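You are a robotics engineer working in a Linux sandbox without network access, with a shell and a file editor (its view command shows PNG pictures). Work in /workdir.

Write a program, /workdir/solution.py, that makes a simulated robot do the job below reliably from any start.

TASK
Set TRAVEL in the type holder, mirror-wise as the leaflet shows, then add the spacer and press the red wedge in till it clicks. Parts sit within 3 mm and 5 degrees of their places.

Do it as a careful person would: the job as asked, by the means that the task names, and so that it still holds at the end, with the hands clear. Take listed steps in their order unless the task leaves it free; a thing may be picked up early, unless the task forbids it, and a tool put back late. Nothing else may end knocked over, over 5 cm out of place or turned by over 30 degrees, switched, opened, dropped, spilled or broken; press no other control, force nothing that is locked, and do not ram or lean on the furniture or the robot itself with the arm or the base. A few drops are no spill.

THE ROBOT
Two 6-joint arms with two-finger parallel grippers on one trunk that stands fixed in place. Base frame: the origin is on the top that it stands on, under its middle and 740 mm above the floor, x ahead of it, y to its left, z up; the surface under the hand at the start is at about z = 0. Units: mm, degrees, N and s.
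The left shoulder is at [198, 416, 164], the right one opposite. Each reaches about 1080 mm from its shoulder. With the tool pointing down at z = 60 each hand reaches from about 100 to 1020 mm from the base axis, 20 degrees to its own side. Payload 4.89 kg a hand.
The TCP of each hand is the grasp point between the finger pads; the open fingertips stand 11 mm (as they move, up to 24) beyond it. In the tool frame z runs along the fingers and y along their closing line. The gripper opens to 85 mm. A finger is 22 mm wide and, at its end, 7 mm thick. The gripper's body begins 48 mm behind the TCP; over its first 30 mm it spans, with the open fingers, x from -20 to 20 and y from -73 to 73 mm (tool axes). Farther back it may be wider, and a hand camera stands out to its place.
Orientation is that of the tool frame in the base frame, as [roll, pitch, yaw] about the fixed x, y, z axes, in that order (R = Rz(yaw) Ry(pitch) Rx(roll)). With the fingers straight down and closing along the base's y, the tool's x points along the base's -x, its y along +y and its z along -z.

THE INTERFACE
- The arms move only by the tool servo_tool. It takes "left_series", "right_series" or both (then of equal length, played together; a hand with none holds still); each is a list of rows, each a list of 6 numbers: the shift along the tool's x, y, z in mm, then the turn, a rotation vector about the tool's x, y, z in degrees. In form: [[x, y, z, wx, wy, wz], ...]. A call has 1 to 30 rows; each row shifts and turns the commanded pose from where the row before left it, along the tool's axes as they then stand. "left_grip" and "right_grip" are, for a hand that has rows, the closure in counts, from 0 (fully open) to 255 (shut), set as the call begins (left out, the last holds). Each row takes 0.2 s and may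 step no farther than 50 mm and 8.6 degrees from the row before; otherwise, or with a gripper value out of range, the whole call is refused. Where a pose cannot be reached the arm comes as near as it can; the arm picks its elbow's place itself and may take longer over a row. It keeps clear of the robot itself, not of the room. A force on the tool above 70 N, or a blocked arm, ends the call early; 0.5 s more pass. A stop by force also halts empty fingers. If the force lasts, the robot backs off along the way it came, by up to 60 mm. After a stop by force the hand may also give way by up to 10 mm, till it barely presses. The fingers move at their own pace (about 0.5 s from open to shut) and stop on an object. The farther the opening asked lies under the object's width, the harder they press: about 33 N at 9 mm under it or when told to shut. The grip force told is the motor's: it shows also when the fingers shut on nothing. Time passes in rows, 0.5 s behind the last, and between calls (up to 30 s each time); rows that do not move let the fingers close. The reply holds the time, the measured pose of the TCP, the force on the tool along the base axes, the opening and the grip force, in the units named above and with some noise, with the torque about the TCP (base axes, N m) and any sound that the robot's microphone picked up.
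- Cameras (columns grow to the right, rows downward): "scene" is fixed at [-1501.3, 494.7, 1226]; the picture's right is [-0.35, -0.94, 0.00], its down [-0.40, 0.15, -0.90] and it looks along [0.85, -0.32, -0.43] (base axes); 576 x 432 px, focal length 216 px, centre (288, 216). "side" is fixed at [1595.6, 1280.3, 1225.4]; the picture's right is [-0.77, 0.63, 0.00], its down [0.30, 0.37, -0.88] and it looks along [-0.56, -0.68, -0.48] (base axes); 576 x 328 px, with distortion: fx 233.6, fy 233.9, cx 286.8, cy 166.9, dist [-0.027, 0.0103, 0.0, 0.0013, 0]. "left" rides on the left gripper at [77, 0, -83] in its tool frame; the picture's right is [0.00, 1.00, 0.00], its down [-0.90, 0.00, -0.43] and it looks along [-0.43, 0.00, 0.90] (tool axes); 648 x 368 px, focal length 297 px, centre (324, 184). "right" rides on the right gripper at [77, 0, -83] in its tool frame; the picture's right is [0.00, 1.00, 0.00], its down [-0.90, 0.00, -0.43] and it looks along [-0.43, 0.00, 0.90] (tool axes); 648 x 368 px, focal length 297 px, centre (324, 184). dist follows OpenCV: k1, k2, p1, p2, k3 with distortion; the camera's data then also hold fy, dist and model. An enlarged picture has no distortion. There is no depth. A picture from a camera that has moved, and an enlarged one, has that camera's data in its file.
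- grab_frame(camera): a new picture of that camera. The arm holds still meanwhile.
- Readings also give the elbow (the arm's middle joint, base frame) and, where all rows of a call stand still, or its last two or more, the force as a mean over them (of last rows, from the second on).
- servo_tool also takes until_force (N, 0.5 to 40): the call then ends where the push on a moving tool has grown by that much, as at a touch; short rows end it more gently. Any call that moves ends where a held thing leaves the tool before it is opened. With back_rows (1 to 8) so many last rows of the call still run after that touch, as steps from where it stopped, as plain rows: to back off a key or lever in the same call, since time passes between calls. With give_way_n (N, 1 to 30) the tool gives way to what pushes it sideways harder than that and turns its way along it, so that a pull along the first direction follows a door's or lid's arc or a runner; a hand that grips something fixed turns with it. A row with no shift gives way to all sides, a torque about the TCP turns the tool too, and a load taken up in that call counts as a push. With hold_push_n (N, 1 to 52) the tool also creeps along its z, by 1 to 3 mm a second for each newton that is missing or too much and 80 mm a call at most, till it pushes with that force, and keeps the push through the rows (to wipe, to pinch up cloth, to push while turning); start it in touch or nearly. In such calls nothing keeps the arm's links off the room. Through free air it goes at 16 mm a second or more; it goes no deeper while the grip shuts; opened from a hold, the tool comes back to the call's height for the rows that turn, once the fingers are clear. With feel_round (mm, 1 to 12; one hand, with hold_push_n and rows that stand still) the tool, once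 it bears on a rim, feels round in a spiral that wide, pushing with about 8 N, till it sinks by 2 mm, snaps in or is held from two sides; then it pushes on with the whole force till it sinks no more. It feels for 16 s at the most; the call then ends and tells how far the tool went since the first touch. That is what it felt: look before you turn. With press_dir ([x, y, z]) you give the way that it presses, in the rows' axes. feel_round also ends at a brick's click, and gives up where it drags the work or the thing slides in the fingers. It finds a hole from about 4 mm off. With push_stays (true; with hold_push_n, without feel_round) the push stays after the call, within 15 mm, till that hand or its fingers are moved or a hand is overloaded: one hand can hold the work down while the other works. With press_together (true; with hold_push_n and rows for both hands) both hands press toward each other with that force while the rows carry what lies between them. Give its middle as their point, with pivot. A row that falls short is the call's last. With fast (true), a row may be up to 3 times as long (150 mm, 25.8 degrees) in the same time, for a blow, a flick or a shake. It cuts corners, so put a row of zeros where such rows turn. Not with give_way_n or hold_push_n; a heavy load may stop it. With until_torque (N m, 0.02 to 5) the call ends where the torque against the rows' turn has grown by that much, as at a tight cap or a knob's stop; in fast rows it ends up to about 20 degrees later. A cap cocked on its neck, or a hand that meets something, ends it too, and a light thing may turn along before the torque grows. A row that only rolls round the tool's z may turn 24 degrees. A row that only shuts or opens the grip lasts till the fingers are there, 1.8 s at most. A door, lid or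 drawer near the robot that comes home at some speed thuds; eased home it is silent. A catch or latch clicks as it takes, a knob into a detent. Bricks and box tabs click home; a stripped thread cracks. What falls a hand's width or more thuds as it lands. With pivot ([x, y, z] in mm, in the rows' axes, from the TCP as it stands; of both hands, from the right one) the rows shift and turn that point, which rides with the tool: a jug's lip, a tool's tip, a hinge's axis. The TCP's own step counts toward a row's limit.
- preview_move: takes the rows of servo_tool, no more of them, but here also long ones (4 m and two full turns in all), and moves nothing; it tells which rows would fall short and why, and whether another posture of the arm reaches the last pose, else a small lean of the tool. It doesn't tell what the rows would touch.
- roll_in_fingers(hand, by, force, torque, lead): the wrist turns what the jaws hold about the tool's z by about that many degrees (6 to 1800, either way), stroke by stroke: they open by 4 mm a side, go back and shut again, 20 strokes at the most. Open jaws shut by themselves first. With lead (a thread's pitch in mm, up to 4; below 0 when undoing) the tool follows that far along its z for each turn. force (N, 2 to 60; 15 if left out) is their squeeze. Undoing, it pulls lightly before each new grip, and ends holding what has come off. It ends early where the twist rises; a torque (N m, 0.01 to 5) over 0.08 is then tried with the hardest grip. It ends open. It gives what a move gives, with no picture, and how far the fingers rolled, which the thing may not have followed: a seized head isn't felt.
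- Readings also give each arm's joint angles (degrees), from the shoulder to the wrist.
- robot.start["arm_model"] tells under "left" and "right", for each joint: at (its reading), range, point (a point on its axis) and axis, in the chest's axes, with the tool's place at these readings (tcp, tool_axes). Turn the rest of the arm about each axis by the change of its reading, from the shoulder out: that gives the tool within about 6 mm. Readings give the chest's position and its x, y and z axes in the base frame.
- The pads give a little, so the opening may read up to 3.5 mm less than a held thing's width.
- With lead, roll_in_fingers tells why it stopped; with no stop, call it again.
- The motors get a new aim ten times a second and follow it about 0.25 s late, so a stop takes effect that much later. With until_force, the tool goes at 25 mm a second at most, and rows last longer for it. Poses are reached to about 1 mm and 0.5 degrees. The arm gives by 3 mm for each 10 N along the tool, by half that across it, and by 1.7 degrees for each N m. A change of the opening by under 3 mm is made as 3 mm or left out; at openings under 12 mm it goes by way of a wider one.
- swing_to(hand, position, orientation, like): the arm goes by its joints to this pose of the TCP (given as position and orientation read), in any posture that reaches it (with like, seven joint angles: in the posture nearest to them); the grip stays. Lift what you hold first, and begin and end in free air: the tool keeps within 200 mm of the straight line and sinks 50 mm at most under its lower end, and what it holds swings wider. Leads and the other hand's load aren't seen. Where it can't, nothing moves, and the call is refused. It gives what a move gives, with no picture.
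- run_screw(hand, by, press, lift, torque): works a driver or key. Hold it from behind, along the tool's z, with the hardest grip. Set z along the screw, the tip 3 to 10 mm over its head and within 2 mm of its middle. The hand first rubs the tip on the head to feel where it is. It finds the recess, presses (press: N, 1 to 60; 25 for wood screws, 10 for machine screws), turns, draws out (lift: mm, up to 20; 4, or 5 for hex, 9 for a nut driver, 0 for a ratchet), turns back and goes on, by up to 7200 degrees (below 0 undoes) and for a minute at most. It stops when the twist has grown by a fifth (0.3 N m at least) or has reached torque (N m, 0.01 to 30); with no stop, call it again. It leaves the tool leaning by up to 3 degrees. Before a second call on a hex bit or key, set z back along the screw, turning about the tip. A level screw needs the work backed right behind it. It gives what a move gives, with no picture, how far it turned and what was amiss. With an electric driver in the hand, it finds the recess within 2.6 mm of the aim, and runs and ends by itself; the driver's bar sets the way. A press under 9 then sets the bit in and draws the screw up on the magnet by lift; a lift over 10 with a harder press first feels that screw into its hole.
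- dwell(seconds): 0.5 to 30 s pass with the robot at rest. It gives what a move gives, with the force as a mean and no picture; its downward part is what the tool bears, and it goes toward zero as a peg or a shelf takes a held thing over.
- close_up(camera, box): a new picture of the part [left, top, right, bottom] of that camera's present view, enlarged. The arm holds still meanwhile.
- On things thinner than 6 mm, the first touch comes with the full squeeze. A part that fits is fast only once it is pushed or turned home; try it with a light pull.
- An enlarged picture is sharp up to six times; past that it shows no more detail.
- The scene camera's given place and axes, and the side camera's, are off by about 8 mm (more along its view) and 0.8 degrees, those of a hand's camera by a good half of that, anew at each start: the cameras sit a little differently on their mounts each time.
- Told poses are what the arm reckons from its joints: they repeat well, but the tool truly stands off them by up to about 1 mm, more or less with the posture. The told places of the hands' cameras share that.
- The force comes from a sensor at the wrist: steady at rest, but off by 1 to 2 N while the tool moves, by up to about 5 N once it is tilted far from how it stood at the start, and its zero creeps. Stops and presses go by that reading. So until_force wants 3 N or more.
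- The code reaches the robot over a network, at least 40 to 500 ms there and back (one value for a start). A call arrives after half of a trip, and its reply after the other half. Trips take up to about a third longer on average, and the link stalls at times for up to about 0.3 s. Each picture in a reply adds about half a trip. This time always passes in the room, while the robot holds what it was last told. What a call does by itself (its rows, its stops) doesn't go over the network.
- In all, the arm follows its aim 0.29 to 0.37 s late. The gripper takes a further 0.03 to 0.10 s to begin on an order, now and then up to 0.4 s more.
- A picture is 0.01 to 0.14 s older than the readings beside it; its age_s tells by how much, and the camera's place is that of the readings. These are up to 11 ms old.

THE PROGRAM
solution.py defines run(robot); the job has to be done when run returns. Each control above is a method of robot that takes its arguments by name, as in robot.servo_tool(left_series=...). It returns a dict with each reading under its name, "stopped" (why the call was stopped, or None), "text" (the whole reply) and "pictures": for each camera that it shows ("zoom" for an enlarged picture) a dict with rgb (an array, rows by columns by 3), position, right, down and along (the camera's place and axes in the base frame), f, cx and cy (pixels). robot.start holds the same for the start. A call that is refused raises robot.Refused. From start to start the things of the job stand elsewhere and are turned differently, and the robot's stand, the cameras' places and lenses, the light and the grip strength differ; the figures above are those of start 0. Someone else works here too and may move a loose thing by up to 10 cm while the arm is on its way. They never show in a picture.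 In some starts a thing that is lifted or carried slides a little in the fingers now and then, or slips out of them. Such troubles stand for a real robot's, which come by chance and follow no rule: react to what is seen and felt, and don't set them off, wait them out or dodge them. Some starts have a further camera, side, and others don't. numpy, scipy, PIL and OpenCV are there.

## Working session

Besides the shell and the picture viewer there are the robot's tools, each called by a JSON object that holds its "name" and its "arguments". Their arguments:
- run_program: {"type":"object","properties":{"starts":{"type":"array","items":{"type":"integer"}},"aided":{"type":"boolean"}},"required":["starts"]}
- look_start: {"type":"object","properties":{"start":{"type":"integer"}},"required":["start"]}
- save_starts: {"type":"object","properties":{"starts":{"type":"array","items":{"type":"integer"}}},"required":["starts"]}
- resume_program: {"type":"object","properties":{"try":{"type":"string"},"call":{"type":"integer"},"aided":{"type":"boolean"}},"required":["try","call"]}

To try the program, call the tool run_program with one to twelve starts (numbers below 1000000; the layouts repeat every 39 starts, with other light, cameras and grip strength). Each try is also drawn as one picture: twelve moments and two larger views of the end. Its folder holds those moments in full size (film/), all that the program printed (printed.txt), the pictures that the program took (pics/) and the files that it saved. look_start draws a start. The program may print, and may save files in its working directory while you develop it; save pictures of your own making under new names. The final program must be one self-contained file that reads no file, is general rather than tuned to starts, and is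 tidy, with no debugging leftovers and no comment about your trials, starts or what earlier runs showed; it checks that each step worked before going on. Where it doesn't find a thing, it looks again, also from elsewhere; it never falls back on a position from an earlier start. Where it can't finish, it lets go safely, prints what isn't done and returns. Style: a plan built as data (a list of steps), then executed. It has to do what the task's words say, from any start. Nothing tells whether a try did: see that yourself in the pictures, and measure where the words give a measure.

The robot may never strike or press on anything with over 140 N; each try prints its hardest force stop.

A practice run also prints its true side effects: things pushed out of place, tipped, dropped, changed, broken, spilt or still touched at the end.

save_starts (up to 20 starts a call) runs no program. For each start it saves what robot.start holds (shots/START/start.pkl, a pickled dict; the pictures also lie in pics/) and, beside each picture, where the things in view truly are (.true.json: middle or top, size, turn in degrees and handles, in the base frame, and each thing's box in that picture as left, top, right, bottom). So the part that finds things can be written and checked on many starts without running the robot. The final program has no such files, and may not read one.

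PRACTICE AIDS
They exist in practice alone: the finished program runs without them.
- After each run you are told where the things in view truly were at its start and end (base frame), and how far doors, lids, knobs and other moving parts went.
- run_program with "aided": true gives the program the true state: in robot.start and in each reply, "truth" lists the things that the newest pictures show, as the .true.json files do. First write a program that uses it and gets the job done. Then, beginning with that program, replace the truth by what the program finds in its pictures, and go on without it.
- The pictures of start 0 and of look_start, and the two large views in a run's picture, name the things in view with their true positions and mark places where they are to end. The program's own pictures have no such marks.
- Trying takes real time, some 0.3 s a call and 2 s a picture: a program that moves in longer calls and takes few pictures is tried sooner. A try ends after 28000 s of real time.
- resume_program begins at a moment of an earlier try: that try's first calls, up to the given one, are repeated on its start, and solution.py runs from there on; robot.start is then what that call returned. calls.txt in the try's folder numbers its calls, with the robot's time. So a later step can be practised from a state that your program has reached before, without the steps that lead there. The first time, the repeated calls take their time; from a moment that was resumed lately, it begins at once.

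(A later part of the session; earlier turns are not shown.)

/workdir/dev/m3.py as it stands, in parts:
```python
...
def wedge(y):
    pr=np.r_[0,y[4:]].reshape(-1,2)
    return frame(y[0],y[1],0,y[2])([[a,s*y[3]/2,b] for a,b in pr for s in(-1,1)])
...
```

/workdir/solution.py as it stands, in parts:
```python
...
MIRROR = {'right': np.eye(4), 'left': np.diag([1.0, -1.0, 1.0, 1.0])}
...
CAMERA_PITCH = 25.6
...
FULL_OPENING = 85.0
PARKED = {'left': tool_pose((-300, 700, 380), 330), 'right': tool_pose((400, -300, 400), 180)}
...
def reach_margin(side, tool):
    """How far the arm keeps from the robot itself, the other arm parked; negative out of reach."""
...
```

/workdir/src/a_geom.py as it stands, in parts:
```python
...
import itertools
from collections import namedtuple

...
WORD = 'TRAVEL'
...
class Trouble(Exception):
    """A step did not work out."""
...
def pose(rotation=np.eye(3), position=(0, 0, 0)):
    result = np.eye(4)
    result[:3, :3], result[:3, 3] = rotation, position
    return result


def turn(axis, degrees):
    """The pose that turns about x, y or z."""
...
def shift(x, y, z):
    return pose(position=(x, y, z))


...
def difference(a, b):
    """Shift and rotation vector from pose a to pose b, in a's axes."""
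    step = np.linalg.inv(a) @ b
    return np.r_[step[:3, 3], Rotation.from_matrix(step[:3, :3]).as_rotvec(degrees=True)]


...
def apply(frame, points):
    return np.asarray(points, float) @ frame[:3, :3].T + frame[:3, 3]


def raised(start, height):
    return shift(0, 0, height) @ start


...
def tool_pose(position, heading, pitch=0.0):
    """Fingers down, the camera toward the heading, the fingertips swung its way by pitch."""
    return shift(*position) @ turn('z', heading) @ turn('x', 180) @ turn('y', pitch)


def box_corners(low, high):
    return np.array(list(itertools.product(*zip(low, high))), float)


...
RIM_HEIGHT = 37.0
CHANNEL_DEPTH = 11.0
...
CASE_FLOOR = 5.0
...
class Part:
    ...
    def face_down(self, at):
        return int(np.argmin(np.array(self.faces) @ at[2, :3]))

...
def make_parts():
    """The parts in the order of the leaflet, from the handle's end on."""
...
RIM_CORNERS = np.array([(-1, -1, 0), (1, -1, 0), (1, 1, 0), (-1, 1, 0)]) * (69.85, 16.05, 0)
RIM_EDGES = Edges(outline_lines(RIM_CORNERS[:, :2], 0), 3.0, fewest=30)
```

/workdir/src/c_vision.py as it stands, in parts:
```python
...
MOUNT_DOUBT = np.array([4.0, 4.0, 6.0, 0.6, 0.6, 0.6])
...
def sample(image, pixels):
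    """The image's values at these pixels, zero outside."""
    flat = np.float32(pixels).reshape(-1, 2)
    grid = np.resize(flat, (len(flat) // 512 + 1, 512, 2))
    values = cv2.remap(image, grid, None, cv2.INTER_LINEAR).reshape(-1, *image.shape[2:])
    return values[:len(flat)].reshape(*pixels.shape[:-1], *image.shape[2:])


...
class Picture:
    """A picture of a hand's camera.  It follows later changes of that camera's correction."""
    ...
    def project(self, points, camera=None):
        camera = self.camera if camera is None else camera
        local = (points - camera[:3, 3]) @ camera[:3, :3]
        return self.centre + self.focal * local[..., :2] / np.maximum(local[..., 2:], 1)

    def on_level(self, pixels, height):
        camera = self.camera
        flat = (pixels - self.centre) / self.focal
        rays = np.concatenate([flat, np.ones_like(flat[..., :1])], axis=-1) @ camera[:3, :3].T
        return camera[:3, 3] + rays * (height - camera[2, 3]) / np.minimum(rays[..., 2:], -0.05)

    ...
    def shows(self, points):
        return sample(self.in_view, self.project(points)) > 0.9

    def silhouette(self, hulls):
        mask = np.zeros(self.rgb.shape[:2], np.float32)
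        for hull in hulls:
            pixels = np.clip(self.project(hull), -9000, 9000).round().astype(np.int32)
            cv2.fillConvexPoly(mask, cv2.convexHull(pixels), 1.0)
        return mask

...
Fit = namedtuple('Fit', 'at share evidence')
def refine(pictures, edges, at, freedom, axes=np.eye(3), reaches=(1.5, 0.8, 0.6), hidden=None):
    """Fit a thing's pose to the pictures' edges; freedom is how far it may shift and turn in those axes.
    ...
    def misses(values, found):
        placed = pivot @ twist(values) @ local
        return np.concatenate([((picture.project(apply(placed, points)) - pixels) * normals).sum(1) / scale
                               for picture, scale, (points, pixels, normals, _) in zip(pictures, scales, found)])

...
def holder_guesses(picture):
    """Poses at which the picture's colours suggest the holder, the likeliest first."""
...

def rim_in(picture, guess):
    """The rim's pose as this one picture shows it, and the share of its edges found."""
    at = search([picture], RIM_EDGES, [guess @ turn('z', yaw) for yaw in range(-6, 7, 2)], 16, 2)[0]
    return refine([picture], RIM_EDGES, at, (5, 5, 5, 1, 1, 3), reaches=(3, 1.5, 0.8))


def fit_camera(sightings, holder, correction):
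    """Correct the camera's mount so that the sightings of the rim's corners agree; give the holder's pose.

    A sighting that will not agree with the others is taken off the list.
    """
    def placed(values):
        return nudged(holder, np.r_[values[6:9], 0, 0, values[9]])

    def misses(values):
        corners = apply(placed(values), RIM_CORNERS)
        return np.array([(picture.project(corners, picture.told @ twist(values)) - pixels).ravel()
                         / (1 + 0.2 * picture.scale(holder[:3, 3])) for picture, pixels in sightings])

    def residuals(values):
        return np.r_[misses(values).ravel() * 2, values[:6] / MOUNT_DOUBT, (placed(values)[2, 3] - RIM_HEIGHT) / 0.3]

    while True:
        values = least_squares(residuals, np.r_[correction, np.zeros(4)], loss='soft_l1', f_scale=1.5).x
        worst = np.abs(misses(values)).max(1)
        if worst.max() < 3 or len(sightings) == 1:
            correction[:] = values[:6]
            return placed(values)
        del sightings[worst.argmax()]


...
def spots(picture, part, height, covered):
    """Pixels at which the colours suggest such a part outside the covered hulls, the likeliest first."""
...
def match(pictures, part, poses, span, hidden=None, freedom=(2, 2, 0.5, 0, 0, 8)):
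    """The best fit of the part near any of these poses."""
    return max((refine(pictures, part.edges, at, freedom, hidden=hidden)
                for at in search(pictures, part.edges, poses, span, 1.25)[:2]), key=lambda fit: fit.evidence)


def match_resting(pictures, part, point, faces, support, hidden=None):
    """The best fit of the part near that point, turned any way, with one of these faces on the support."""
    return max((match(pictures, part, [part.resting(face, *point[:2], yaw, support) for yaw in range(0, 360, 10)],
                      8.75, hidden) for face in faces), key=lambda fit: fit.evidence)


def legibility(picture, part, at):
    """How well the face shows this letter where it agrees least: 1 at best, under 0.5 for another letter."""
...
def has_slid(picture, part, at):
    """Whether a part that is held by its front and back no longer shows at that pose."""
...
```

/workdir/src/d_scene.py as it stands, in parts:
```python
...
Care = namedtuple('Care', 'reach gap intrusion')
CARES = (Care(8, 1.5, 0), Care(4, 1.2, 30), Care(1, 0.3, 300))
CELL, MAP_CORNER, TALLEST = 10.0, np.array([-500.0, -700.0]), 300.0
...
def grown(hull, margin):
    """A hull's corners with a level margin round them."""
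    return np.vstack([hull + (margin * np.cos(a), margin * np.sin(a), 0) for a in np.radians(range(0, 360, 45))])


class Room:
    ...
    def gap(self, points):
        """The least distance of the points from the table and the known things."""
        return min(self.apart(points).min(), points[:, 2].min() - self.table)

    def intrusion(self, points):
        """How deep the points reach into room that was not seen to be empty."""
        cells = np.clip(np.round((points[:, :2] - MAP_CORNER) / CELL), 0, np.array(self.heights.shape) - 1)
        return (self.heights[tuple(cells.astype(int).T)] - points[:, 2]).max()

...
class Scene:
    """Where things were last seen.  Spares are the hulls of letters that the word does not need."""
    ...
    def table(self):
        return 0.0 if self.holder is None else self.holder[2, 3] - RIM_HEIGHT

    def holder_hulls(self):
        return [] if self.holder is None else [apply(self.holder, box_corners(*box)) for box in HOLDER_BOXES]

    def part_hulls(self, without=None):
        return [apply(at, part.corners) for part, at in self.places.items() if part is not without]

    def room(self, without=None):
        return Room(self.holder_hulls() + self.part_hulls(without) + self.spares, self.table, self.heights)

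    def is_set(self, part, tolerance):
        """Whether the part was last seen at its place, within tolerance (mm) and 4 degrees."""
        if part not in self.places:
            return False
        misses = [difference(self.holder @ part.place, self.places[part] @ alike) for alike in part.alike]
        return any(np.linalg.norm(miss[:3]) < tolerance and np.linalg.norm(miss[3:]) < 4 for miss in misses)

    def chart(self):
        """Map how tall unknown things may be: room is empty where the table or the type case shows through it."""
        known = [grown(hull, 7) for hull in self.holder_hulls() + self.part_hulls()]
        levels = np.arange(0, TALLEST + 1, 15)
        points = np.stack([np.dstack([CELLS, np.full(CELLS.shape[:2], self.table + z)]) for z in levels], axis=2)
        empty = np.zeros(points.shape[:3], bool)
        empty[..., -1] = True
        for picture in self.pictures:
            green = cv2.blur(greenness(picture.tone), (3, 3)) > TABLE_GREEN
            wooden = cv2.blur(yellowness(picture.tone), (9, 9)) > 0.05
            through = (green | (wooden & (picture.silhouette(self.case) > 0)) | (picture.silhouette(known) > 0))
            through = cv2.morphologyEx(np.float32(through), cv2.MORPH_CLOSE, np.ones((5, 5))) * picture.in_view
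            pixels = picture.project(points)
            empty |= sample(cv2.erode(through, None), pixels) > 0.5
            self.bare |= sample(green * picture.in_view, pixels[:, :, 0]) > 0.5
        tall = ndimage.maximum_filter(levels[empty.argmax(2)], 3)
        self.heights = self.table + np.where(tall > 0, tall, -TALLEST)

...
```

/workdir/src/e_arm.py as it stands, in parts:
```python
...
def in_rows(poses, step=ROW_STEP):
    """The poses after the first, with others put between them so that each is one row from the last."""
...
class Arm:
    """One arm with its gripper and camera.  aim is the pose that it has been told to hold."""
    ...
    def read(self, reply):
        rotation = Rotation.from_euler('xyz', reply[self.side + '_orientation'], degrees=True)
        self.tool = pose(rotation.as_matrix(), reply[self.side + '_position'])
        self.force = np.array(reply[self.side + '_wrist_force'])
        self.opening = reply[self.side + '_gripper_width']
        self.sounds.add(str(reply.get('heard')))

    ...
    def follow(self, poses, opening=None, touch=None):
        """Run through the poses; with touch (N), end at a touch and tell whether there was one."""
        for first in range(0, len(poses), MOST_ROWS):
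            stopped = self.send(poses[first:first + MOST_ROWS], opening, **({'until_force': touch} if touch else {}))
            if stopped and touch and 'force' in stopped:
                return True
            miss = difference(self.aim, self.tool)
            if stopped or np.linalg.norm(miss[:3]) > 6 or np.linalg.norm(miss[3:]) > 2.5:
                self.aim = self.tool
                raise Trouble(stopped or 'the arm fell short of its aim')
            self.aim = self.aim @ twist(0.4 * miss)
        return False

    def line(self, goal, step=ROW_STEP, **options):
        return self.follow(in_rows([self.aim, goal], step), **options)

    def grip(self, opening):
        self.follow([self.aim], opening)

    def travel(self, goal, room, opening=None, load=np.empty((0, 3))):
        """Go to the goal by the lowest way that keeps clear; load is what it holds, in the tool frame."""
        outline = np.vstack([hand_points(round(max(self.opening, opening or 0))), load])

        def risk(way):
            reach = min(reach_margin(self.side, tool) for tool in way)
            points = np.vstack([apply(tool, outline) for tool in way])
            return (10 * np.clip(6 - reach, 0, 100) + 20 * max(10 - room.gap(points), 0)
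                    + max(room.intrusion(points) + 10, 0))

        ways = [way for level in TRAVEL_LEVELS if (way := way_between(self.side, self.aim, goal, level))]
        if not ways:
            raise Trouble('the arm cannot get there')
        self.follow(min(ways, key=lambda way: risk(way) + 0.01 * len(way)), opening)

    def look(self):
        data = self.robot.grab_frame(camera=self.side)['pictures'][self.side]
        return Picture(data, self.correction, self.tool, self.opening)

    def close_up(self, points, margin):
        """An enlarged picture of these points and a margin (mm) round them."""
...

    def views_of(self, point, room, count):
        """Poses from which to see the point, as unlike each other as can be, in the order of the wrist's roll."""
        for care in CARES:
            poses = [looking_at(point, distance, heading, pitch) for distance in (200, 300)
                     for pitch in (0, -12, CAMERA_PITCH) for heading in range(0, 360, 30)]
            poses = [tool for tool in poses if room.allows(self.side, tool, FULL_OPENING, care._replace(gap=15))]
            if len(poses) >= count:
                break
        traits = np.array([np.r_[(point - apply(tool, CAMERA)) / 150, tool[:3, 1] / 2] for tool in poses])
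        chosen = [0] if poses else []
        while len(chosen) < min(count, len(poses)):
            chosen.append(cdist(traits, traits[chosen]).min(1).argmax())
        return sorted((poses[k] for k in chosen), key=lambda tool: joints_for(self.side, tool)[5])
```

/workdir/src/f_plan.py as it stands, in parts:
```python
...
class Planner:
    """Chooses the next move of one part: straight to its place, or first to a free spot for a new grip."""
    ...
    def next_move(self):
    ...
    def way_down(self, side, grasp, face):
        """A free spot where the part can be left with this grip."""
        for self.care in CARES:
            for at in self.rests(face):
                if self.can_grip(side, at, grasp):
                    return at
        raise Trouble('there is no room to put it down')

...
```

View /tmp/m0.png

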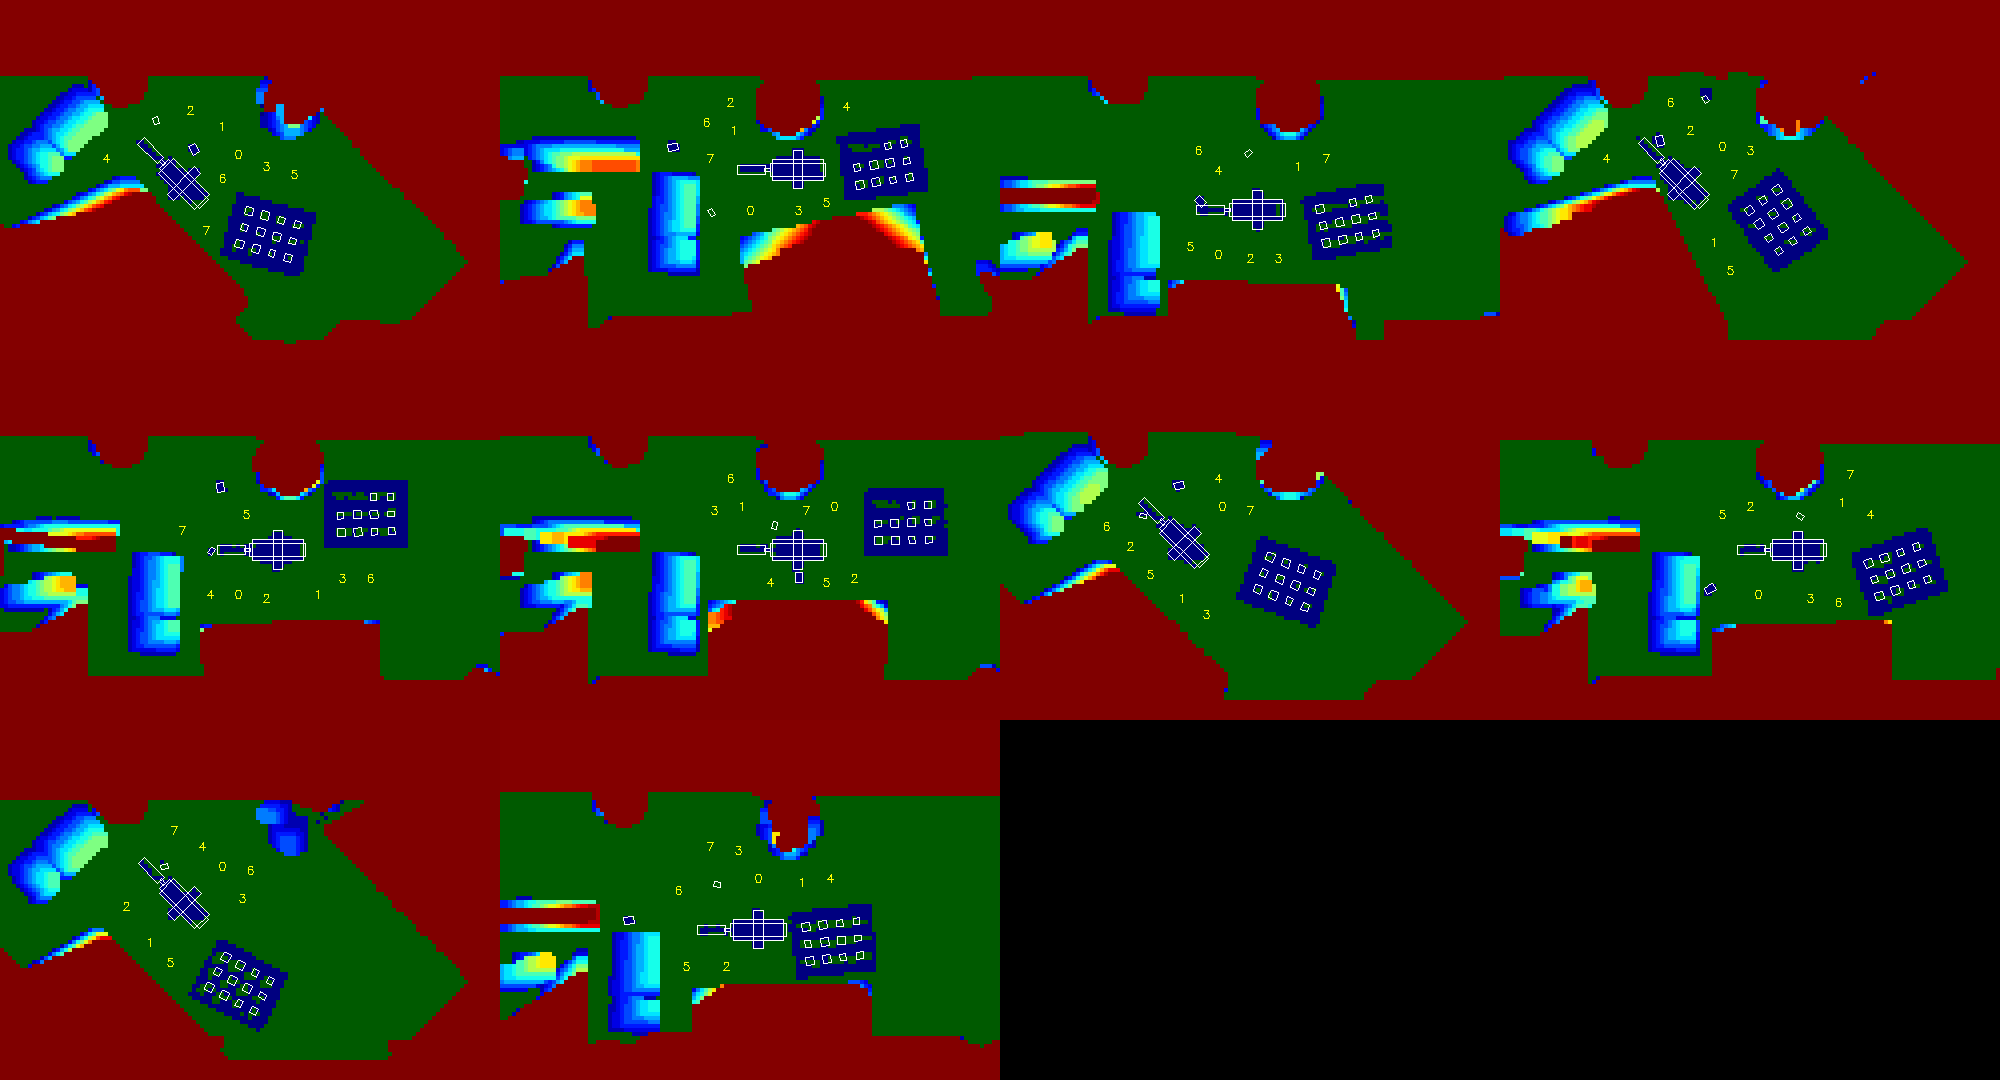

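```bash
cd /workdir; python - <<'E'
s=open('src/d_scene.py').read()
s=s.replace("CARES = (Care(8, 1.5, 0), Care(4, 1.2, 30), Care(1, 0.3, 300))","CARES = (Care(8, 1.5, 0), Care(4, 1.2, 25), Care(4, 0.3, 60), Care(1, 0.3, 120), Care(1, -1, 300))")
s=s.replace('''            through = (green | (wooden & (picture.silhouette(self.case) > 0)) | (picture.silhouette(known) > 0))
            through = cv2.morphologyEx(np.float32(through), cv2.MORPH_CLOSE, np.ones((5, 5))) * picture.in_view
            pixels = picture.project(points)
            empty |= sample(cv2.erode(through, None), pixels) > 0.5
''','''            through = green | (wooden * picture.silhouette(self.case) + picture.silhouette(known) > 0)
            pixels = picture.project(points)
            empty |= sample(cv2.erode(through * picture.in_view, None), pixels) > 0.5
''')
open('src/d_scene.py','w').write(s)
s=open('src/e_arm.py').read()
s=s.replace("if stopped and touch and 'force' in stopped:","if stopped and touch and 'force on the tool' in stopped:")
s=s.replace('''        def risk(way):
            reach = min(reach_margin(self.side, tool) for tool in way)
            points = np.vstack([apply(tool, outline) for tool in way])
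            return (10 * np.clip(6 - reach, 0, 100) + 20 * max(10 - room.gap(points), 0)
                    + max(room.intrusion(points) + 10, 0))
''','''        def risk(tool):
            points = apply(tool, outline)
            return (0.01 + 10 * np.clip(6 - reach_margin(self.side, tool), 0, 100)
                    + 20 * max(8 - room.gap(points), 0) + max(room.intrusion(points) + 10, 0))
''').replace("key=lambda way: risk(way) + 0.01 * len(way))","key=lambda way: sum(map(risk, way)))")
s=s.replace("    def views_of(self, point, room, count):","    def views_of(self, point, room, count, distances=(200, 300)):").replace("for distance in (200, 300)\n","for distance in distances\n")
open('src/e_arm.py','w').write(s)
s=open('src/c_vision.py').read()
s=s.replace('''def fit_camera(sightings, holder, correction):
    """Correct the camera's mount so that the sightings of the rim's corners agree; give the holder's pose.

    A sighting that will not agree with the others is taken off the list.
    """''','''def fit_camera(sightings, holder, doubt, correction):
    """Correct the camera's mount so that the sightings of the rim's corners agree; give the holder's pose.

    The holder may be off by doubt (mm).  A sighting that will not agree is taken off the list.
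    """''').replace('''        return np.r_[misses(values).ravel() * 2, values[:6] / MOUNT_DOUBT, (placed(values)[2, 3] - RIM_HEIGHT) / 0.3]
''','''        return np.r_[misses(values).ravel() * 2, values[:6] / MOUNT_DOUBT, values[6:] / doubt,
                     (placed(values)[2, 3] - RIM_HEIGHT) / 0.3]
''').replace("def rim_in(picture, guess):\n    \"\"\"The rim's pose as this one picture shows it, and the share of its edges found.\"\"\"","def rim_in(picture, guess):\n    \"\"\"The rim's fit in this one picture.\"\"\"")
open('src/c_vision.py','w').write(s)
E
cat > src/g_look.py <<'E'
# ---------------------------------------------------------------- finding things

SURVEY_HEIGHT = 400.0
SURVEY_VIEWS = [tool_pose((x, y, SURVEY_HEIGHT), heading, CAMERA_PITCH) for x, y, heading in (
    (330, 700, 180), (380, 450, 180), (320, 130, 180), (150, 190, 160), (470, 280, 180), (300, 0, 210),
    (430, 600, 230), (150, 720, 230), (400, 200, 120))]
GOOD_FIT, LEGIBLE = 0.7, 0.48


class Finder:
    """The two arms, of which one works while the other is parked, and what they find with their cameras."""

    def __init__(self, robot, parts):
        self.arms = {side: Arm(robot, side) for side in MIRROR}
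        self.arm, self.scene = self.arms['left'], Scene()
        self.parts, self.letters = parts, [part for part in parts if part.outlines]

    def use(self, side):
        if self.arm.side != side:
            self.arm.travel(PARKED[self.arm.side], self.scene.room())
            self.arm = self.arms[side]
        if not self.arm.calibrated:
            self.calibrate([], 0.5)

    def look_from(self, view):
        """A wide picture from there, which also goes into the map."""
        self.arm.travel(view, self.scene.room(), FULL_OPENING)
        self.scene.pictures.append(self.arm.look())
        return self.scene.pictures[-1]

    def find_holder(self):
        scene, found = self.scene, []
        for arm in self.arms.values():
            arm.line(raised(arm.aim, SURVEY_HEIGHT - arm.aim[2, 3]))
        self.arms['right'].travel(PARKED['right'], scene.room())
        for number, view in enumerate(SURVEY_VIEWS):
            picture = self.look_from(view)
            for guess, score in holder_guesses(picture):
                if score > 3 and (fit := rim_in(picture, guess)).share > 0.8:
                    found.append((score, guess, (picture, picture.project(apply(fit.at, RIM_CORNERS)))))
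            if found and number >= 2:
                break
        else:
            raise Trouble('the holder is not to be seen')
        guess = max(found, key=lambda entry: entry[0])[1]
        sightings = [sighting for _, at, sighting in found if np.linalg.norm(difference(guess, at)) < 40]
        scene.holder = fit_camera(sightings, guess, 30, self.arm.correction)
        scene.chart()
        self.calibrate(sightings, 30)

    def calibrate(self, sightings, doubt):
        """Look at the holder from several sides to learn how this hand's camera sits on its mount."""
        arm, scene, known, sharp = self.arm, self.scene, self.scene.holder, 0
        for count in (4, 7):
            for view in arm.views_of(known[:3, 3], scene.room(), count):
                self.look_from(view)
                picture = arm.close_up(apply(scene.holder, RIM_CORNERS), 22)
                fit = rim_in(picture, scene.holder)
                corners = apply(fit.at, RIM_CORNERS)
                if fit.share > 0.75 and picture.shows(corners).all():
                    sightings.append((picture, picture.project(corners)))
                    scene.holder, sharp = fit_camera(sightings, known, doubt, arm.correction), sharp + 1
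            if min(sharp, len(sightings)) >= 3:
                arm.calibrated = True
                return scene.chart()
        raise Trouble('the holder does not show clearly enough')

    def find(self, parts, near=()):
        """Look for those of the parts whose places are not known: first near the points, then everywhere."""
        scene = self.scene
        views = [(self.arm.side, view) for point in near for view in self.arm.views_of(point, scene.room(), 2, [300])]
        for side, view in views + [('left', view) for view in SURVEY_VIEWS[1:] + SURVEY_VIEWS[:1]]:
            missing = [part for part in parts if part not in scene.places]
            if not missing:
                break
            self.use(side)
            wide = self.look_from(view)
            if any(part.outlines for part in missing):
                self.read_letters(wide, note_spares=not near)
            hints = [(part, hint) for part in missing if part not in scene.places and (near or not part.outlines)
                     for hint in self.hints(wide, part)]
            scene.chart()
            for part, hint in hints:
                if part not in scene.places:
                    self.inspect(part, hint)
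        scene.chart()
        if missing := [part.name for part in parts if part not in scene.places]:
            raise Trouble('not found: ' + ', '.join(missing))

    def close_ups(self, wide, part, covered, count):
        """The likeliest points for such a part in the wide picture, each with a close-up that shows it."""
        level, pictures = self.scene.table + part.height * 0.7, []
        for pixel in spots(wide, part, level, self.scene.holder_hulls() + self.scene.part_hulls() + covered)[:count]:
            point = wide.on_level(pixel, level)
            around = point + box_corners((-13, -13, -10), (13, 13, 8))
            if wide.shows(around).all():
                if not any(picture.shows(around).all() for picture in pictures):
                    pictures.append(self.arm.close_up(around, 25))
                yield point, max(pictures, key=lambda picture: picture.shows(around).sum())

    def read_letters(self, wide, note_spares):
        """Note the upright letters in view."""
        scene, support = self.scene, self.scene.table + CASE_FLOOR
        for point, picture in self.close_ups(wide, self.letters[0], [], 16):
            fits = {part: match_resting([picture], part, point, part.faces[:1], support) for part in self.letters}
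            part = max(fits, key=lambda part: legibility(picture, part, fits[part].at))
            others = [hull for hull in scene.spares if np.linalg.norm(hull.mean(0)[:2] - point[:2]) > 14]
            if legibility(picture, part, fits[part].at) > LEGIBLE:
                scene.places.setdefault(part, fits[part].at)
                scene.spares = others
            else:
                part = max(fits, key=lambda part: fits[part].share)
                body = refine([picture], part.body_edges, fits[part].at, (2, 2, 0, 0, 0, 8))
                if not note_spares or body.share < 0.55:
                    continue
                scene.spares = others + [grown(apply(body.at, part.corners), 1.5)]
            scene.case.append(grown(apply(fits[part].at, part.corners), 70))

    def hints(self, wide, part):
        """Points where a close-up shows something of the part's shape, lying any way up."""
        scene = self.scene
        fits = [match_resting([picture], part, point, part.faces, scene.table, scene.room().hides)
                for point, picture in self.close_ups(wide, part, scene.spares, 3)]
        return [apply(fit.at, part.middle) for fit in sorted(fits, key=lambda fit: -fit.share) if fit.share > 0.6]

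    def inspect(self, part, point):
        """Look at the point from several sides and note the part if it is there."""
        scene, pictures = self.scene, []
        for view in self.arm.views_of(point, scene.room(), 3):
            self.look_from(view)
            pictures.append(self.arm.close_up(point[None], 28))
        if pictures:
            fit = max((match_resting(pictures, part, point, part.faces, scene.table + support, scene.room().hides)
                       for support in (0, CASE_FLOOR)), key=lambda fit: fit.evidence)
            if any(self.confirms(picture, part, fit) for picture in pictures):
                scene.places[part] = fit.at

    @staticmethod
    def confirms(picture, part, fit):
        face_up = part.outlines and fit.at[2, 2] > 0.9
        return legibility(picture, part, fit.at) > LEGIBLE - 0.08 if face_up else fit.share > GOOD_FIT

    def resight(self, part, expected, picture=None):
        """Note where the part is if it shows at or close to that pose, and tell whether it does."""
        picture = picture or self.arm.close_up(apply(expected, part.corners), 10)
        pivot, hidden = shift(*apply(expected, part.middle)), self.scene.room(part).hides
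        poses = [pivot @ turn('z', yaw) @ np.linalg.inv(pivot) @ expected for yaw in range(-15, 16, 5)]
        fit = match([picture], part, poses, 7.5, hidden)
        loose = refine([picture], part.edges, fit.at, (5, 5, 5, 0, 0, 5), hidden=hidden)
        if abs(loose.at[2, 3] - expected[2, 3]) > 2.5 and loose.evidence > fit.evidence:
            fit = loose
        if self.confirms(picture, part, fit):
            self.scene.places[part] = fit.at
            return True
        return False


E
cat > src/h_job.py <<'E'
# ---------------------------------------------------------------- doing the job

SETTING_GAP = 3.0
OVER_SLOT = 36.0
HARDEST_PRESS = 58.0
SQUEEZE = 12.0


class Job(Finder):
    """The skills that the plan is made of."""

    def __init__(self, robot, parts):
        super().__init__(robot, parts)
        self.held, self.working_at, self.failures, self.traces = None, None, [], {}
        self.surveyed, self.checked, self.clicked = False, 0, False

    def planner(self, part):
        return Planner(self.scene, part, self.arm.side, self.failures)

    def survey(self):
        self.find(self.parts)
        self.surveyed = True

    def lose(self, part, *points):
        """Forget where the part is, but keep the points near which to look for it."""
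        self.scene.places.pop(part, None)
        self.traces[part] = [np.r_[point[:2], self.scene.table + 10] for point in points]

    def expect(self, part, at, what):
        if not self.resight(part, at):
            self.lose(part, at[:3, 3])
            raise Trouble(what)

    def advance(self, part):
        """Move the part one leg of the way to its place."""
        if part not in self.scene.places:
            self.find([part], self.traces[part])
        if self.scene.is_set(part, 4.5):
            return
        self.checked = min(self.checked, self.parts.index(part))
        move = self.planner(part).next_move()
        self.use(move.side)
        self.pick(part, move.start, move.grasp)
        if move.goal is None:
            self.insert(part, move.grasp)
        else:
            self.put_down(part, move.grasp, move.goal)

    def carry(self, goal):
        part, grasp, _ = self.held
        self.arm.travel(goal, self.scene.room(part), load=apply(np.linalg.inv(grasp.tool), part.corners))
        self.check_grip()

    def check_grip(self):
        if not -3.6 < self.arm.opening - self.held[1].width < 1.5:
            raise Trouble(f'the fingers are {self.arm.opening:.1f} mm apart: the part is not squarely between them')

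    def pick(self, part, at, grasp):
        arm, opening = self.arm, grasp.width + FINGER_ROOM
        self.working_at = at @ grasp.tool
        arm.travel(raised(self.working_at, HOVER), self.scene.room(), opening)
        self.expect(part, at, 'it is no longer where it was')
        miss, at = difference(at, self.scene.places[part]), self.scene.places[part]
        if np.linalg.norm(miss[:3]) > 4 or np.linalg.norm(miss[3:]) > 5:
            raise Trouble('it has shifted')
        tool = at @ grasp.tool
        arm.follow(in_rows([arm.aim, raised(tool, HOVER), raised(tool, 30)], 20))
        if arm.line(tool, step=5, touch=5):
            self.lose(part, at[:3, 3])
            raise Trouble('the fingers met something on the way down')
        self.held = part, grasp, at
        arm.grip(grasp.width - SQUEEZE)
        self.check_grip()
        arm.line(raised(tool, HOVER), step=15)
        self.check_grip()

    def release(self, part, grasp, at):
        """Let go, rise and see that the part stays."""
        self.arm.grip(grasp.width + FINGER_ROOM - 1)
        self.held, self.scene.places[part] = None, at
        self.arm.line(raised(self.arm.aim, HOVER), step=15)
        self.expect(part, at, 'it did not stay as it was put')

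    def put_down(self, part, grasp, at):
        arm = self.arm
        tool = self.working_at = at @ grasp.tool
        self.carry(raised(tool, HOVER))
        arm.line(raised(tool, 14), step=20)
        arm.line(raised(tool, -2), step=1.5, touch=4)
        self.release(part, grasp, at)

    def slot(self, part):
        """Where the part comes to stand, in the holder's frame, behind the one before it."""
        index = self.parts.index(part)
        if index == 0:
            return part.place
        before = self.parts[index - 1]
        seen = apply(np.linalg.inv(self.scene.holder) @ self.scene.places[before], before.middle)
        return shift(min(seen[0] - before.place[0, 3], 0), 0, 0) @ part.place

    def insert(self, part, grasp):
        """Lower the part into the channel, a little short of its place, and slide it up to the row."""
        arm, is_wedge = self.arm, part is self.parts[-1]
        short = shift(-SETTING_GAP, 0, 0) @ self.slot(part) @ grasp.tool
        self.working_at = self.scene.holder @ part.place @ grasp.tool
        self.carry(raised(self.scene.holder @ short, OVER_SLOT))
        held_at = arm.tool @ np.linalg.inv(grasp.tool)
        picture = arm.close_up(apply(held_at, part.corners), 32)
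        if has_slid(picture, part, held_at):
            raise Trouble('it has slid in the fingers')
        rim = refine([picture], RIM_EDGES, self.scene.holder, (0.3, 1.5, 0, 0, 0, 0.5))
        holder = rim.at if rim.share > 0.5 else self.scene.holder
        along = holder[:3, 0]
        arm.sounds.clear()
        if is_wedge:
            if arm.line(raised(holder @ short, CHANNEL_DEPTH + 3), step=3, touch=5):
                raise Trouble('it met something above the channel')
            self.slide(along, SETTING_GAP + 8)
            start = shift(*(-0.4 * along)) @ arm.aim
        else:
            start = raised(holder @ short, OVER_SLOT - 6)
        self.lower(start, (holder @ short)[2, 3], holder[:3, 1])
        if not is_wedge:
            arm.line(raised(arm.aim, 0.5))
            self.slide(along, SETTING_GAP + 3 + part.place[0, 3] - self.slot(part)[0, 3])
        self.release(part, grasp, holder @ part.place)

    def slide(self, along, farthest):
        if not self.arm.line(shift(*(farthest * along)) @ self.arm.aim, step=2, touch=4):
            raise Trouble('it did not come up against the row')

    def lower(self, start, floor, across):
        """Go down till the tool is at the floor's height; where the rim is in the way, try a little aside."""
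        arm = self.arm
        for aside in (0, 0.6, -0.6, 1.2, -1.2):
            top = shift(*(aside * across)) @ start
            arm.follow(in_rows([arm.aim, raised(arm.aim, top[2, 3] - arm.aim[2, 3]), top], 10))
            arm.line(raised(top, floor - 2.5 - top[2, 3]), step=3, touch=5)
            above = arm.tool[2, 3] - floor
            if above < 4:
                return
            if abs(above - CHANNEL_DEPTH) > 3:
                break
            start = raised(start, floor + CHANNEL_DEPTH + 3 - start[2, 3])
        raise Trouble(f'it stopped {above:.0f} mm above the bottom of the channel')

    def check_row(self, count):
        """See that the first so many parts stand in their places."""
        scene, unseen = self.scene, self.parts[:count]
        for view in self.arm.views_of(scene.holder[:3, 3], scene.room(), 3):
            self.arm.travel(view, scene.room(), FULL_OPENING)
            picture = self.arm.close_up(apply(scene.holder, RIM_CORNERS), 8)
            unseen = [part for part in unseen
                      if not (self.resight(part, scene.holder @ part.place, picture) and scene.is_set(part, 4.5))]
            if not unseen:
                self.checked = count
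                return
        for part in unseen:
            self.lose(part, scene.holder[:3, 3])
        raise Trouble('not in place: ' + ', '.join(part.name for part in unseen))

    def press(self, wedge):
        """Push on the wedge's head with the shut fingers till it clicks."""
        if 'snap' not in self.arm.sounds:
            head = apply(self.scene.places[wedge], (0, 0, wedge.height))
            side, self.working_at = self.planner(wedge).press(head)
            self.use(side)
            arm, tool = self.arm, self.working_at
            arm.travel(raised(tool, HOVER), self.scene.room(), 0)
            self.expect(wedge, self.scene.places[wedge], 'the wedge is no longer in its place')
            tool = shift(*(apply(self.scene.places[wedge], (0, 0, wedge.height)) - head)) @ tool
            arm.line(raised(tool, 8), step=20)
            arm.sounds.clear()
            idle = arm.force[2]
            for _ in range(30):
                if 'snap' in arm.sounds or abs(arm.force[2] - idle) > HARDEST_PRESS or arm.send([raised(arm.aim, -1.5)]):
                    break
            arm.line(raised(tool, HOVER), step=15)
        self.clicked = 'snap' in self.arm.sounds
        if not self.clicked:
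            raise Trouble('it did not click')

    def recover(self):
        """After a trouble: rise clear, and put down whatever is still in the hand."""
        arm, where = self.arm, self.arm.tool[:3, 3]
        if self.working_at is not None:
            self.failures.append((arm.side, self.working_at))
        self.working_at = None
        if self.held:
            part, grasp, taken_from = self.held
            if arm.opening < 6 or np.linalg.norm(difference(taken_from @ grasp.tool, arm.tool)) < 5:
                arm.grip(max(arm.opening, grasp.width) + FINGER_ROOM - 1)
                self.held = None
                self.lose(part, where, taken_from[:3, 3])
        arm.line(raised(arm.aim, max(self.scene.table + 110 - arm.aim[2, 3], 0)), step=15)
        if self.held:
            self.put_down(part, grasp, self.planner(part).way_down(arm.side, grasp, part.face_down(taken_from)))

    def leave(self):
        """Take the hands clear; one that still holds something first lets it down onto the table."""
        arm = self.arm
        if self.held:
            arm.line(raised(arm.aim, self.scene.table - arm.aim[2, 3]), step=4, touch=5)
            arm.grip(arm.opening + FINGER_ROOM)
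        arm.line(raised(arm.aim, max(self.scene.table + 150 - arm.aim[2, 3], 0)))


Step = namedtuple('Step', 'name action is_done tries')


def make_plan(job):
    *row, wedge = job.parts

    def setting(part):
        return Step(f'set the {part.name}', lambda: job.advance(part), lambda: job.scene.is_set(part, 4.5), 14)

    def checking(name, count):
        return Step(name, lambda: job.check_row(count), lambda: job.checked >= count, 4)

    return [
        Step('find the holder', job.find_holder, lambda: job.arms['left'].calibrated, 2),
        Step('find the parts', job.survey, lambda: job.surveyed, 2),
        *[setting(part) for part in row],
        checking('check the word and the spacer', len(row)),
        setting(wedge),
        Step('press the wedge in till it clicks', lambda: job.press(wedge), lambda: job.clicked, 4),
        checking('check the locked holder', len(job.parts)),
    ]


def attempt(name, action):
    try:
        action()
        return True
    except Trouble as trouble:
        print(f'{name}: {trouble}')
        return False


def run(robot):
    job = Job(robot, make_parts())
    plan, tried = make_plan(job), Counter()
    while (step := next((step for step in plan if not step.is_done()), None)) and tried[step.name] < step.tries:
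        tried[step.name] += 1
        job.working_at = None
        if not attempt(step.name, step.action):
            any(attempt('recover', job.recover) for _ in range(3))
    attempt('take the hands clear', job.leave)
    undone = [step.name for step in plan if not step.is_done()]
    print('Not done: ' + '; '.join(undone) if undone else f'{WORD} is set and the wedge has clicked in.')
E
sed -i 's/^from collections import namedtuple/from collections import Counter, namedtuple/' src/a_geom.py
cat > dev/trace.py <<'E'


# ---- development tracing
import pickle, time, traceback
LOG=[]; PICS=[]; JOB=[]; T0=time.time()
def note(*a): LOG.append('%6.1f '%(time.time()-T0)+' '.join(str(x) for x in a))
np.set_printoptions(suppress=True,linewidth=200,precision=2)
_pinit=Picture.__init__
def _rec(self,data,correction,tool,opening):
    _pinit(self,data,correction,tool,opening); self.n=len(PICS)
    d={k:v for k,v in data.items() if k!='rgb'}; d['png']=cv2.imencode('.png',self.rgb)[1]
    PICS.append(dict(data=d,tool=tool,opening=opening,correction=correction)); note('   pic',self.n,'f',round(self.focal))
Picture.__init__=_rec
def short(x):
    if isinstance(x,Part): return x.name
    if isinstance(x,Picture): return 'pic%d'%x.n
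    if isinstance(x,Fit): return 'Fit(%s %.2f %s)'%(short(x.at),x.share,x.evidence)
    if isinstance(x,Grasp): return 'G(%s w%.0f c%.0f)'%(short(x.tool),x.width,x.cost)
    if isinstance(x,np.ndarray) and x.shape==(4,4): return '%s%s'%(x[:3,3].round(1),Rotation.from_matrix(x[:3,:3]).as_euler('xyz',degrees=True).round(1))
    if isinstance(x,(list,tuple)): return '['+','.join(short(y) for y in x[:8])+']'
    if isinstance(x,float): return '%.2f'%x
    return str(x) if not callable(x) else ''
def wrap(owner,name,after=False):
    f=owner[name] if isinstance(owner,dict) else getattr(owner,name)
    def g(*a,**k):
        args=' '.join(short(x) for x in a if not isinstance(x,(Finder,Planner,Arm)))
        if not after: note(name,args)
        r=f(*a,**k)
        if after: note('  ',name,args,'->',short(r))
        return r
    if isinstance(owner,dict): owner[name]=g
    else: setattr(owner,name,g)
for n in 'advance pick insert put_down release press check_row recover leave lose'.split(): wrap(Job,n)
for n in 'find inspect read_letters'.split(): wrap(Finder,n)
for n in 'hints resight'.split(): wrap(Finder,n,True)
wrap(Planner,'next_move',True); wrap(globals(),'has_slid',True); wrap(globals(),'rim_in',True); wrap(globals(),'fit_camera',True)
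_conf=Finder.confirms
def conf(picture,part,fit):
    r=_conf(picture,part,fit); H=JOB[0].scene.holder
    note('     confirms',short(picture),part.name,short(fit),'leg %.2f'%legibility(picture,part,fit.at) if part.outlines else '',r,difference(H@part.place,fit.at) if np.linalg.norm(fit.at[:3,3]-H[:3,3])<70 else ''); return r
Finder.confirms=staticmethod(conf)
_send=Arm.send
def send(self,poses,opening=None,**o):
    r=_send(self,poses,opening,**o); job=JOB[0]; extra=''
    if job.held and job.scene.holder is not None:
        part,grasp,_=job.held; d=difference(job.scene.holder@part.place,self.tool@np.linalg.inv(grasp.tool))
        if np.linalg.norm(d[:3])<45: extra='slot %s'%d[:3]
    note('     send',self.side,len(poses),'open',opening,o,'->',short(self.tool),'miss',difference(poses[-1],self.tool)[:3].round(1),'F',self.force,'w',self.opening,extra,r or '',self.sounds-{'None'} or '')
    return r
Arm.send=send
_att=attempt
def attempt(name,action):
    def act():
        try: action()
        except Trouble as e: note('TROUBLE',name,e); raise
    return _att(name,act)
_jinit=Job.__init__
def jinit(self,*a): JOB.append(self); _jinit(self,*a)
Job.__init__=jinit
_run=run
def run(robot):
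    try: _run(robot)
    except Exception: note(traceback.format_exc()); print(traceback.format_exc()[-700:])
    finally:
        open('log.txt','w').write('\n'.join(LOG)); sc=JOB[0].scene
        pickle.dump(dict(pics=PICS,holder=sc.holder,places={p.name:a for p,a in sc.places.items()},spares=sc.spares,heights=sc.heights,bare=sc.bare),open('trace.pkl','wb'))
        print('%d pics %.0fs'%(len(PICS),time.time()-T0))
E
cat > build.sh <<'E'
#!/bin/bash
cd /workdir; cat src/*.py $1 > solution.py; python -m py_compile solution.py && echo built
E
chmod +x build.sh; ./build.sh dev/trace.py; python -m pyflakes solution.py 2>/dev/null | head
```

```text
built
```

{"name": "run_program", "arguments": {"starts": [3], "aided": true}}

```text
start 3: the program ran to its end; ended at 1057 s after 430 calls; force stops 0; side effects: none; picture: runs/021_start3/film.png
truly, at the start (base frame, mm): brass letter t type middle [293.0, 618.0, 17.0], turned -79.0 degrees; brass letter r type middle [359.0, 503.0, 17.0], turned 101.0 degrees; brass letter a type middle [378.0, 635.0, 17.0], turned 101.0 degrees; brass letter v type middle [301.0, 577.0, 17.0], turned -79.0 degrees; brass letter e type middle [386.0, 593.0, 17.0], turned -79.0 degrees; brass letter l type middle [336.0, 626.0, 17.0], turned 11.0 degrees; steel spacer middle [178.0, 316.0, 10.0], turned -142.0 degrees; red locking wedge middle [299.0, 197.0, 4.0], turned 43.0 degrees; passport cover middle [410.0, 35.0, 5.0], turned -94.0 degrees; foil order slip middle [535.0, 30.0, 0.0], turned -96.0 degrees; wooden thumb middle [285.0, -89.0, 44.0], turned -90.0 degrees; wooden palm middle [420.0, -213.0, 57.0], turned -90.0 degrees; medium wooden finger middle [285.0, -139.0, 50.0], turned -90.0 degrees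; palm block middle [420.0, -218.0, 15.0], turned -90.0 degrees; short wooden finger middle [285.0, -185.0, 42.0], turned -90.0 degrees; long wooden finger middle [285.0, -231.0, 56.0], turned -90.0 degrees
truly, at the end (base frame, mm): brass letter t type middle [320.0, 290.0, 38.0], turned -90.0 degrees; brass letter r type middle [320.0, 306.0, 38.0], turned -90.0 degrees; brass letter a type middle [320.0, 322.0, 38.0], turned -90.0 degrees; brass letter v type middle [320.0, 338.0, 38.0], turned -90.0 degrees; brass letter e type middle [320.0, 354.0, 38.0], turned -90.0 degrees; brass letter l type middle [320.0, 368.0, 38.0], turned -90.0 degrees; steel spacer middle [320.0, 382.0, 36.0], turned 90.0 degrees; red locking wedge middle [190.0, 337.0, 7.0], turned 90.0 degrees; brass letter y type middle [317.0, 495.0, 17.0], turned -79.0 degrees; brass letter k type middle [402.0, 511.0, 17.0], turned 11.0 degrees; type case middle [347.0, 565.0, 6.0], turned -79.0 degrees; brass letter f type middle [394.0, 552.0, 17.0], turned -79.0 degrees; foil stamp leaflet middle [609.0, 339.0, 133.0], turned -92.0 degrees
set the T: it has slid in the fingers
recover: stopped in row 19 (left hand): the held thing left the tool; the commanded pose is now the measured one
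solution.py:1490: UserWarning: Gimbal lock detected. Setting third angle to zero since it is not possible to uniquely determine all angles.
  note('     confirms',short(picture),part.name,short(fit),'leg %.2f'%legibility(picture,part,fit.at) if part.outlines else '',r,difference(H@part.place,fit.at) if np.linalg.norm(fit.at[:3,3]-H[:3,3])<70 else ''); return r
solution.py:1470: UserWarning: Gimbal lock detected. Setting third angle to zero since it is not possible to uniquely determine all angles.
  if isinstance(x,(list,tuple)): return '['+','.join(short(y) for y in x[:8])+']'
solution.py:1476: UserWarning: Gimbal lock detected. Setting third angle to zero since it is not possible to uniquely determine all angles.
  args=' '.join(short(x) for x in a if not isinstance(x,(Finder,Planner,Arm)))
set the wedge: it did not stay as it was put
set the wedge: the arm fell short of its aim
set the wedge: the arm fell short of its aim
set the wedge: the arm fell short of its aim
set the wedge: the arm fell short of its aim
set the wedge: the arm fell short of its aim
set the wedge: the arm fell short of its aim
set the wedge: the arm fell short of its aim
set the wedge: the arm fell short of its aim
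set the wedge: the arm fell short of its aim
set the wedge: the arm fell short of its aim
set the wedge: the arm fell short of its aim
set the wedge: the arm fell short of its aim
set the wedge: the arm fell short of its aim
Not done: set the wedge; press the wedge in till it clicks; check the locked holder
182 pics 645s
```

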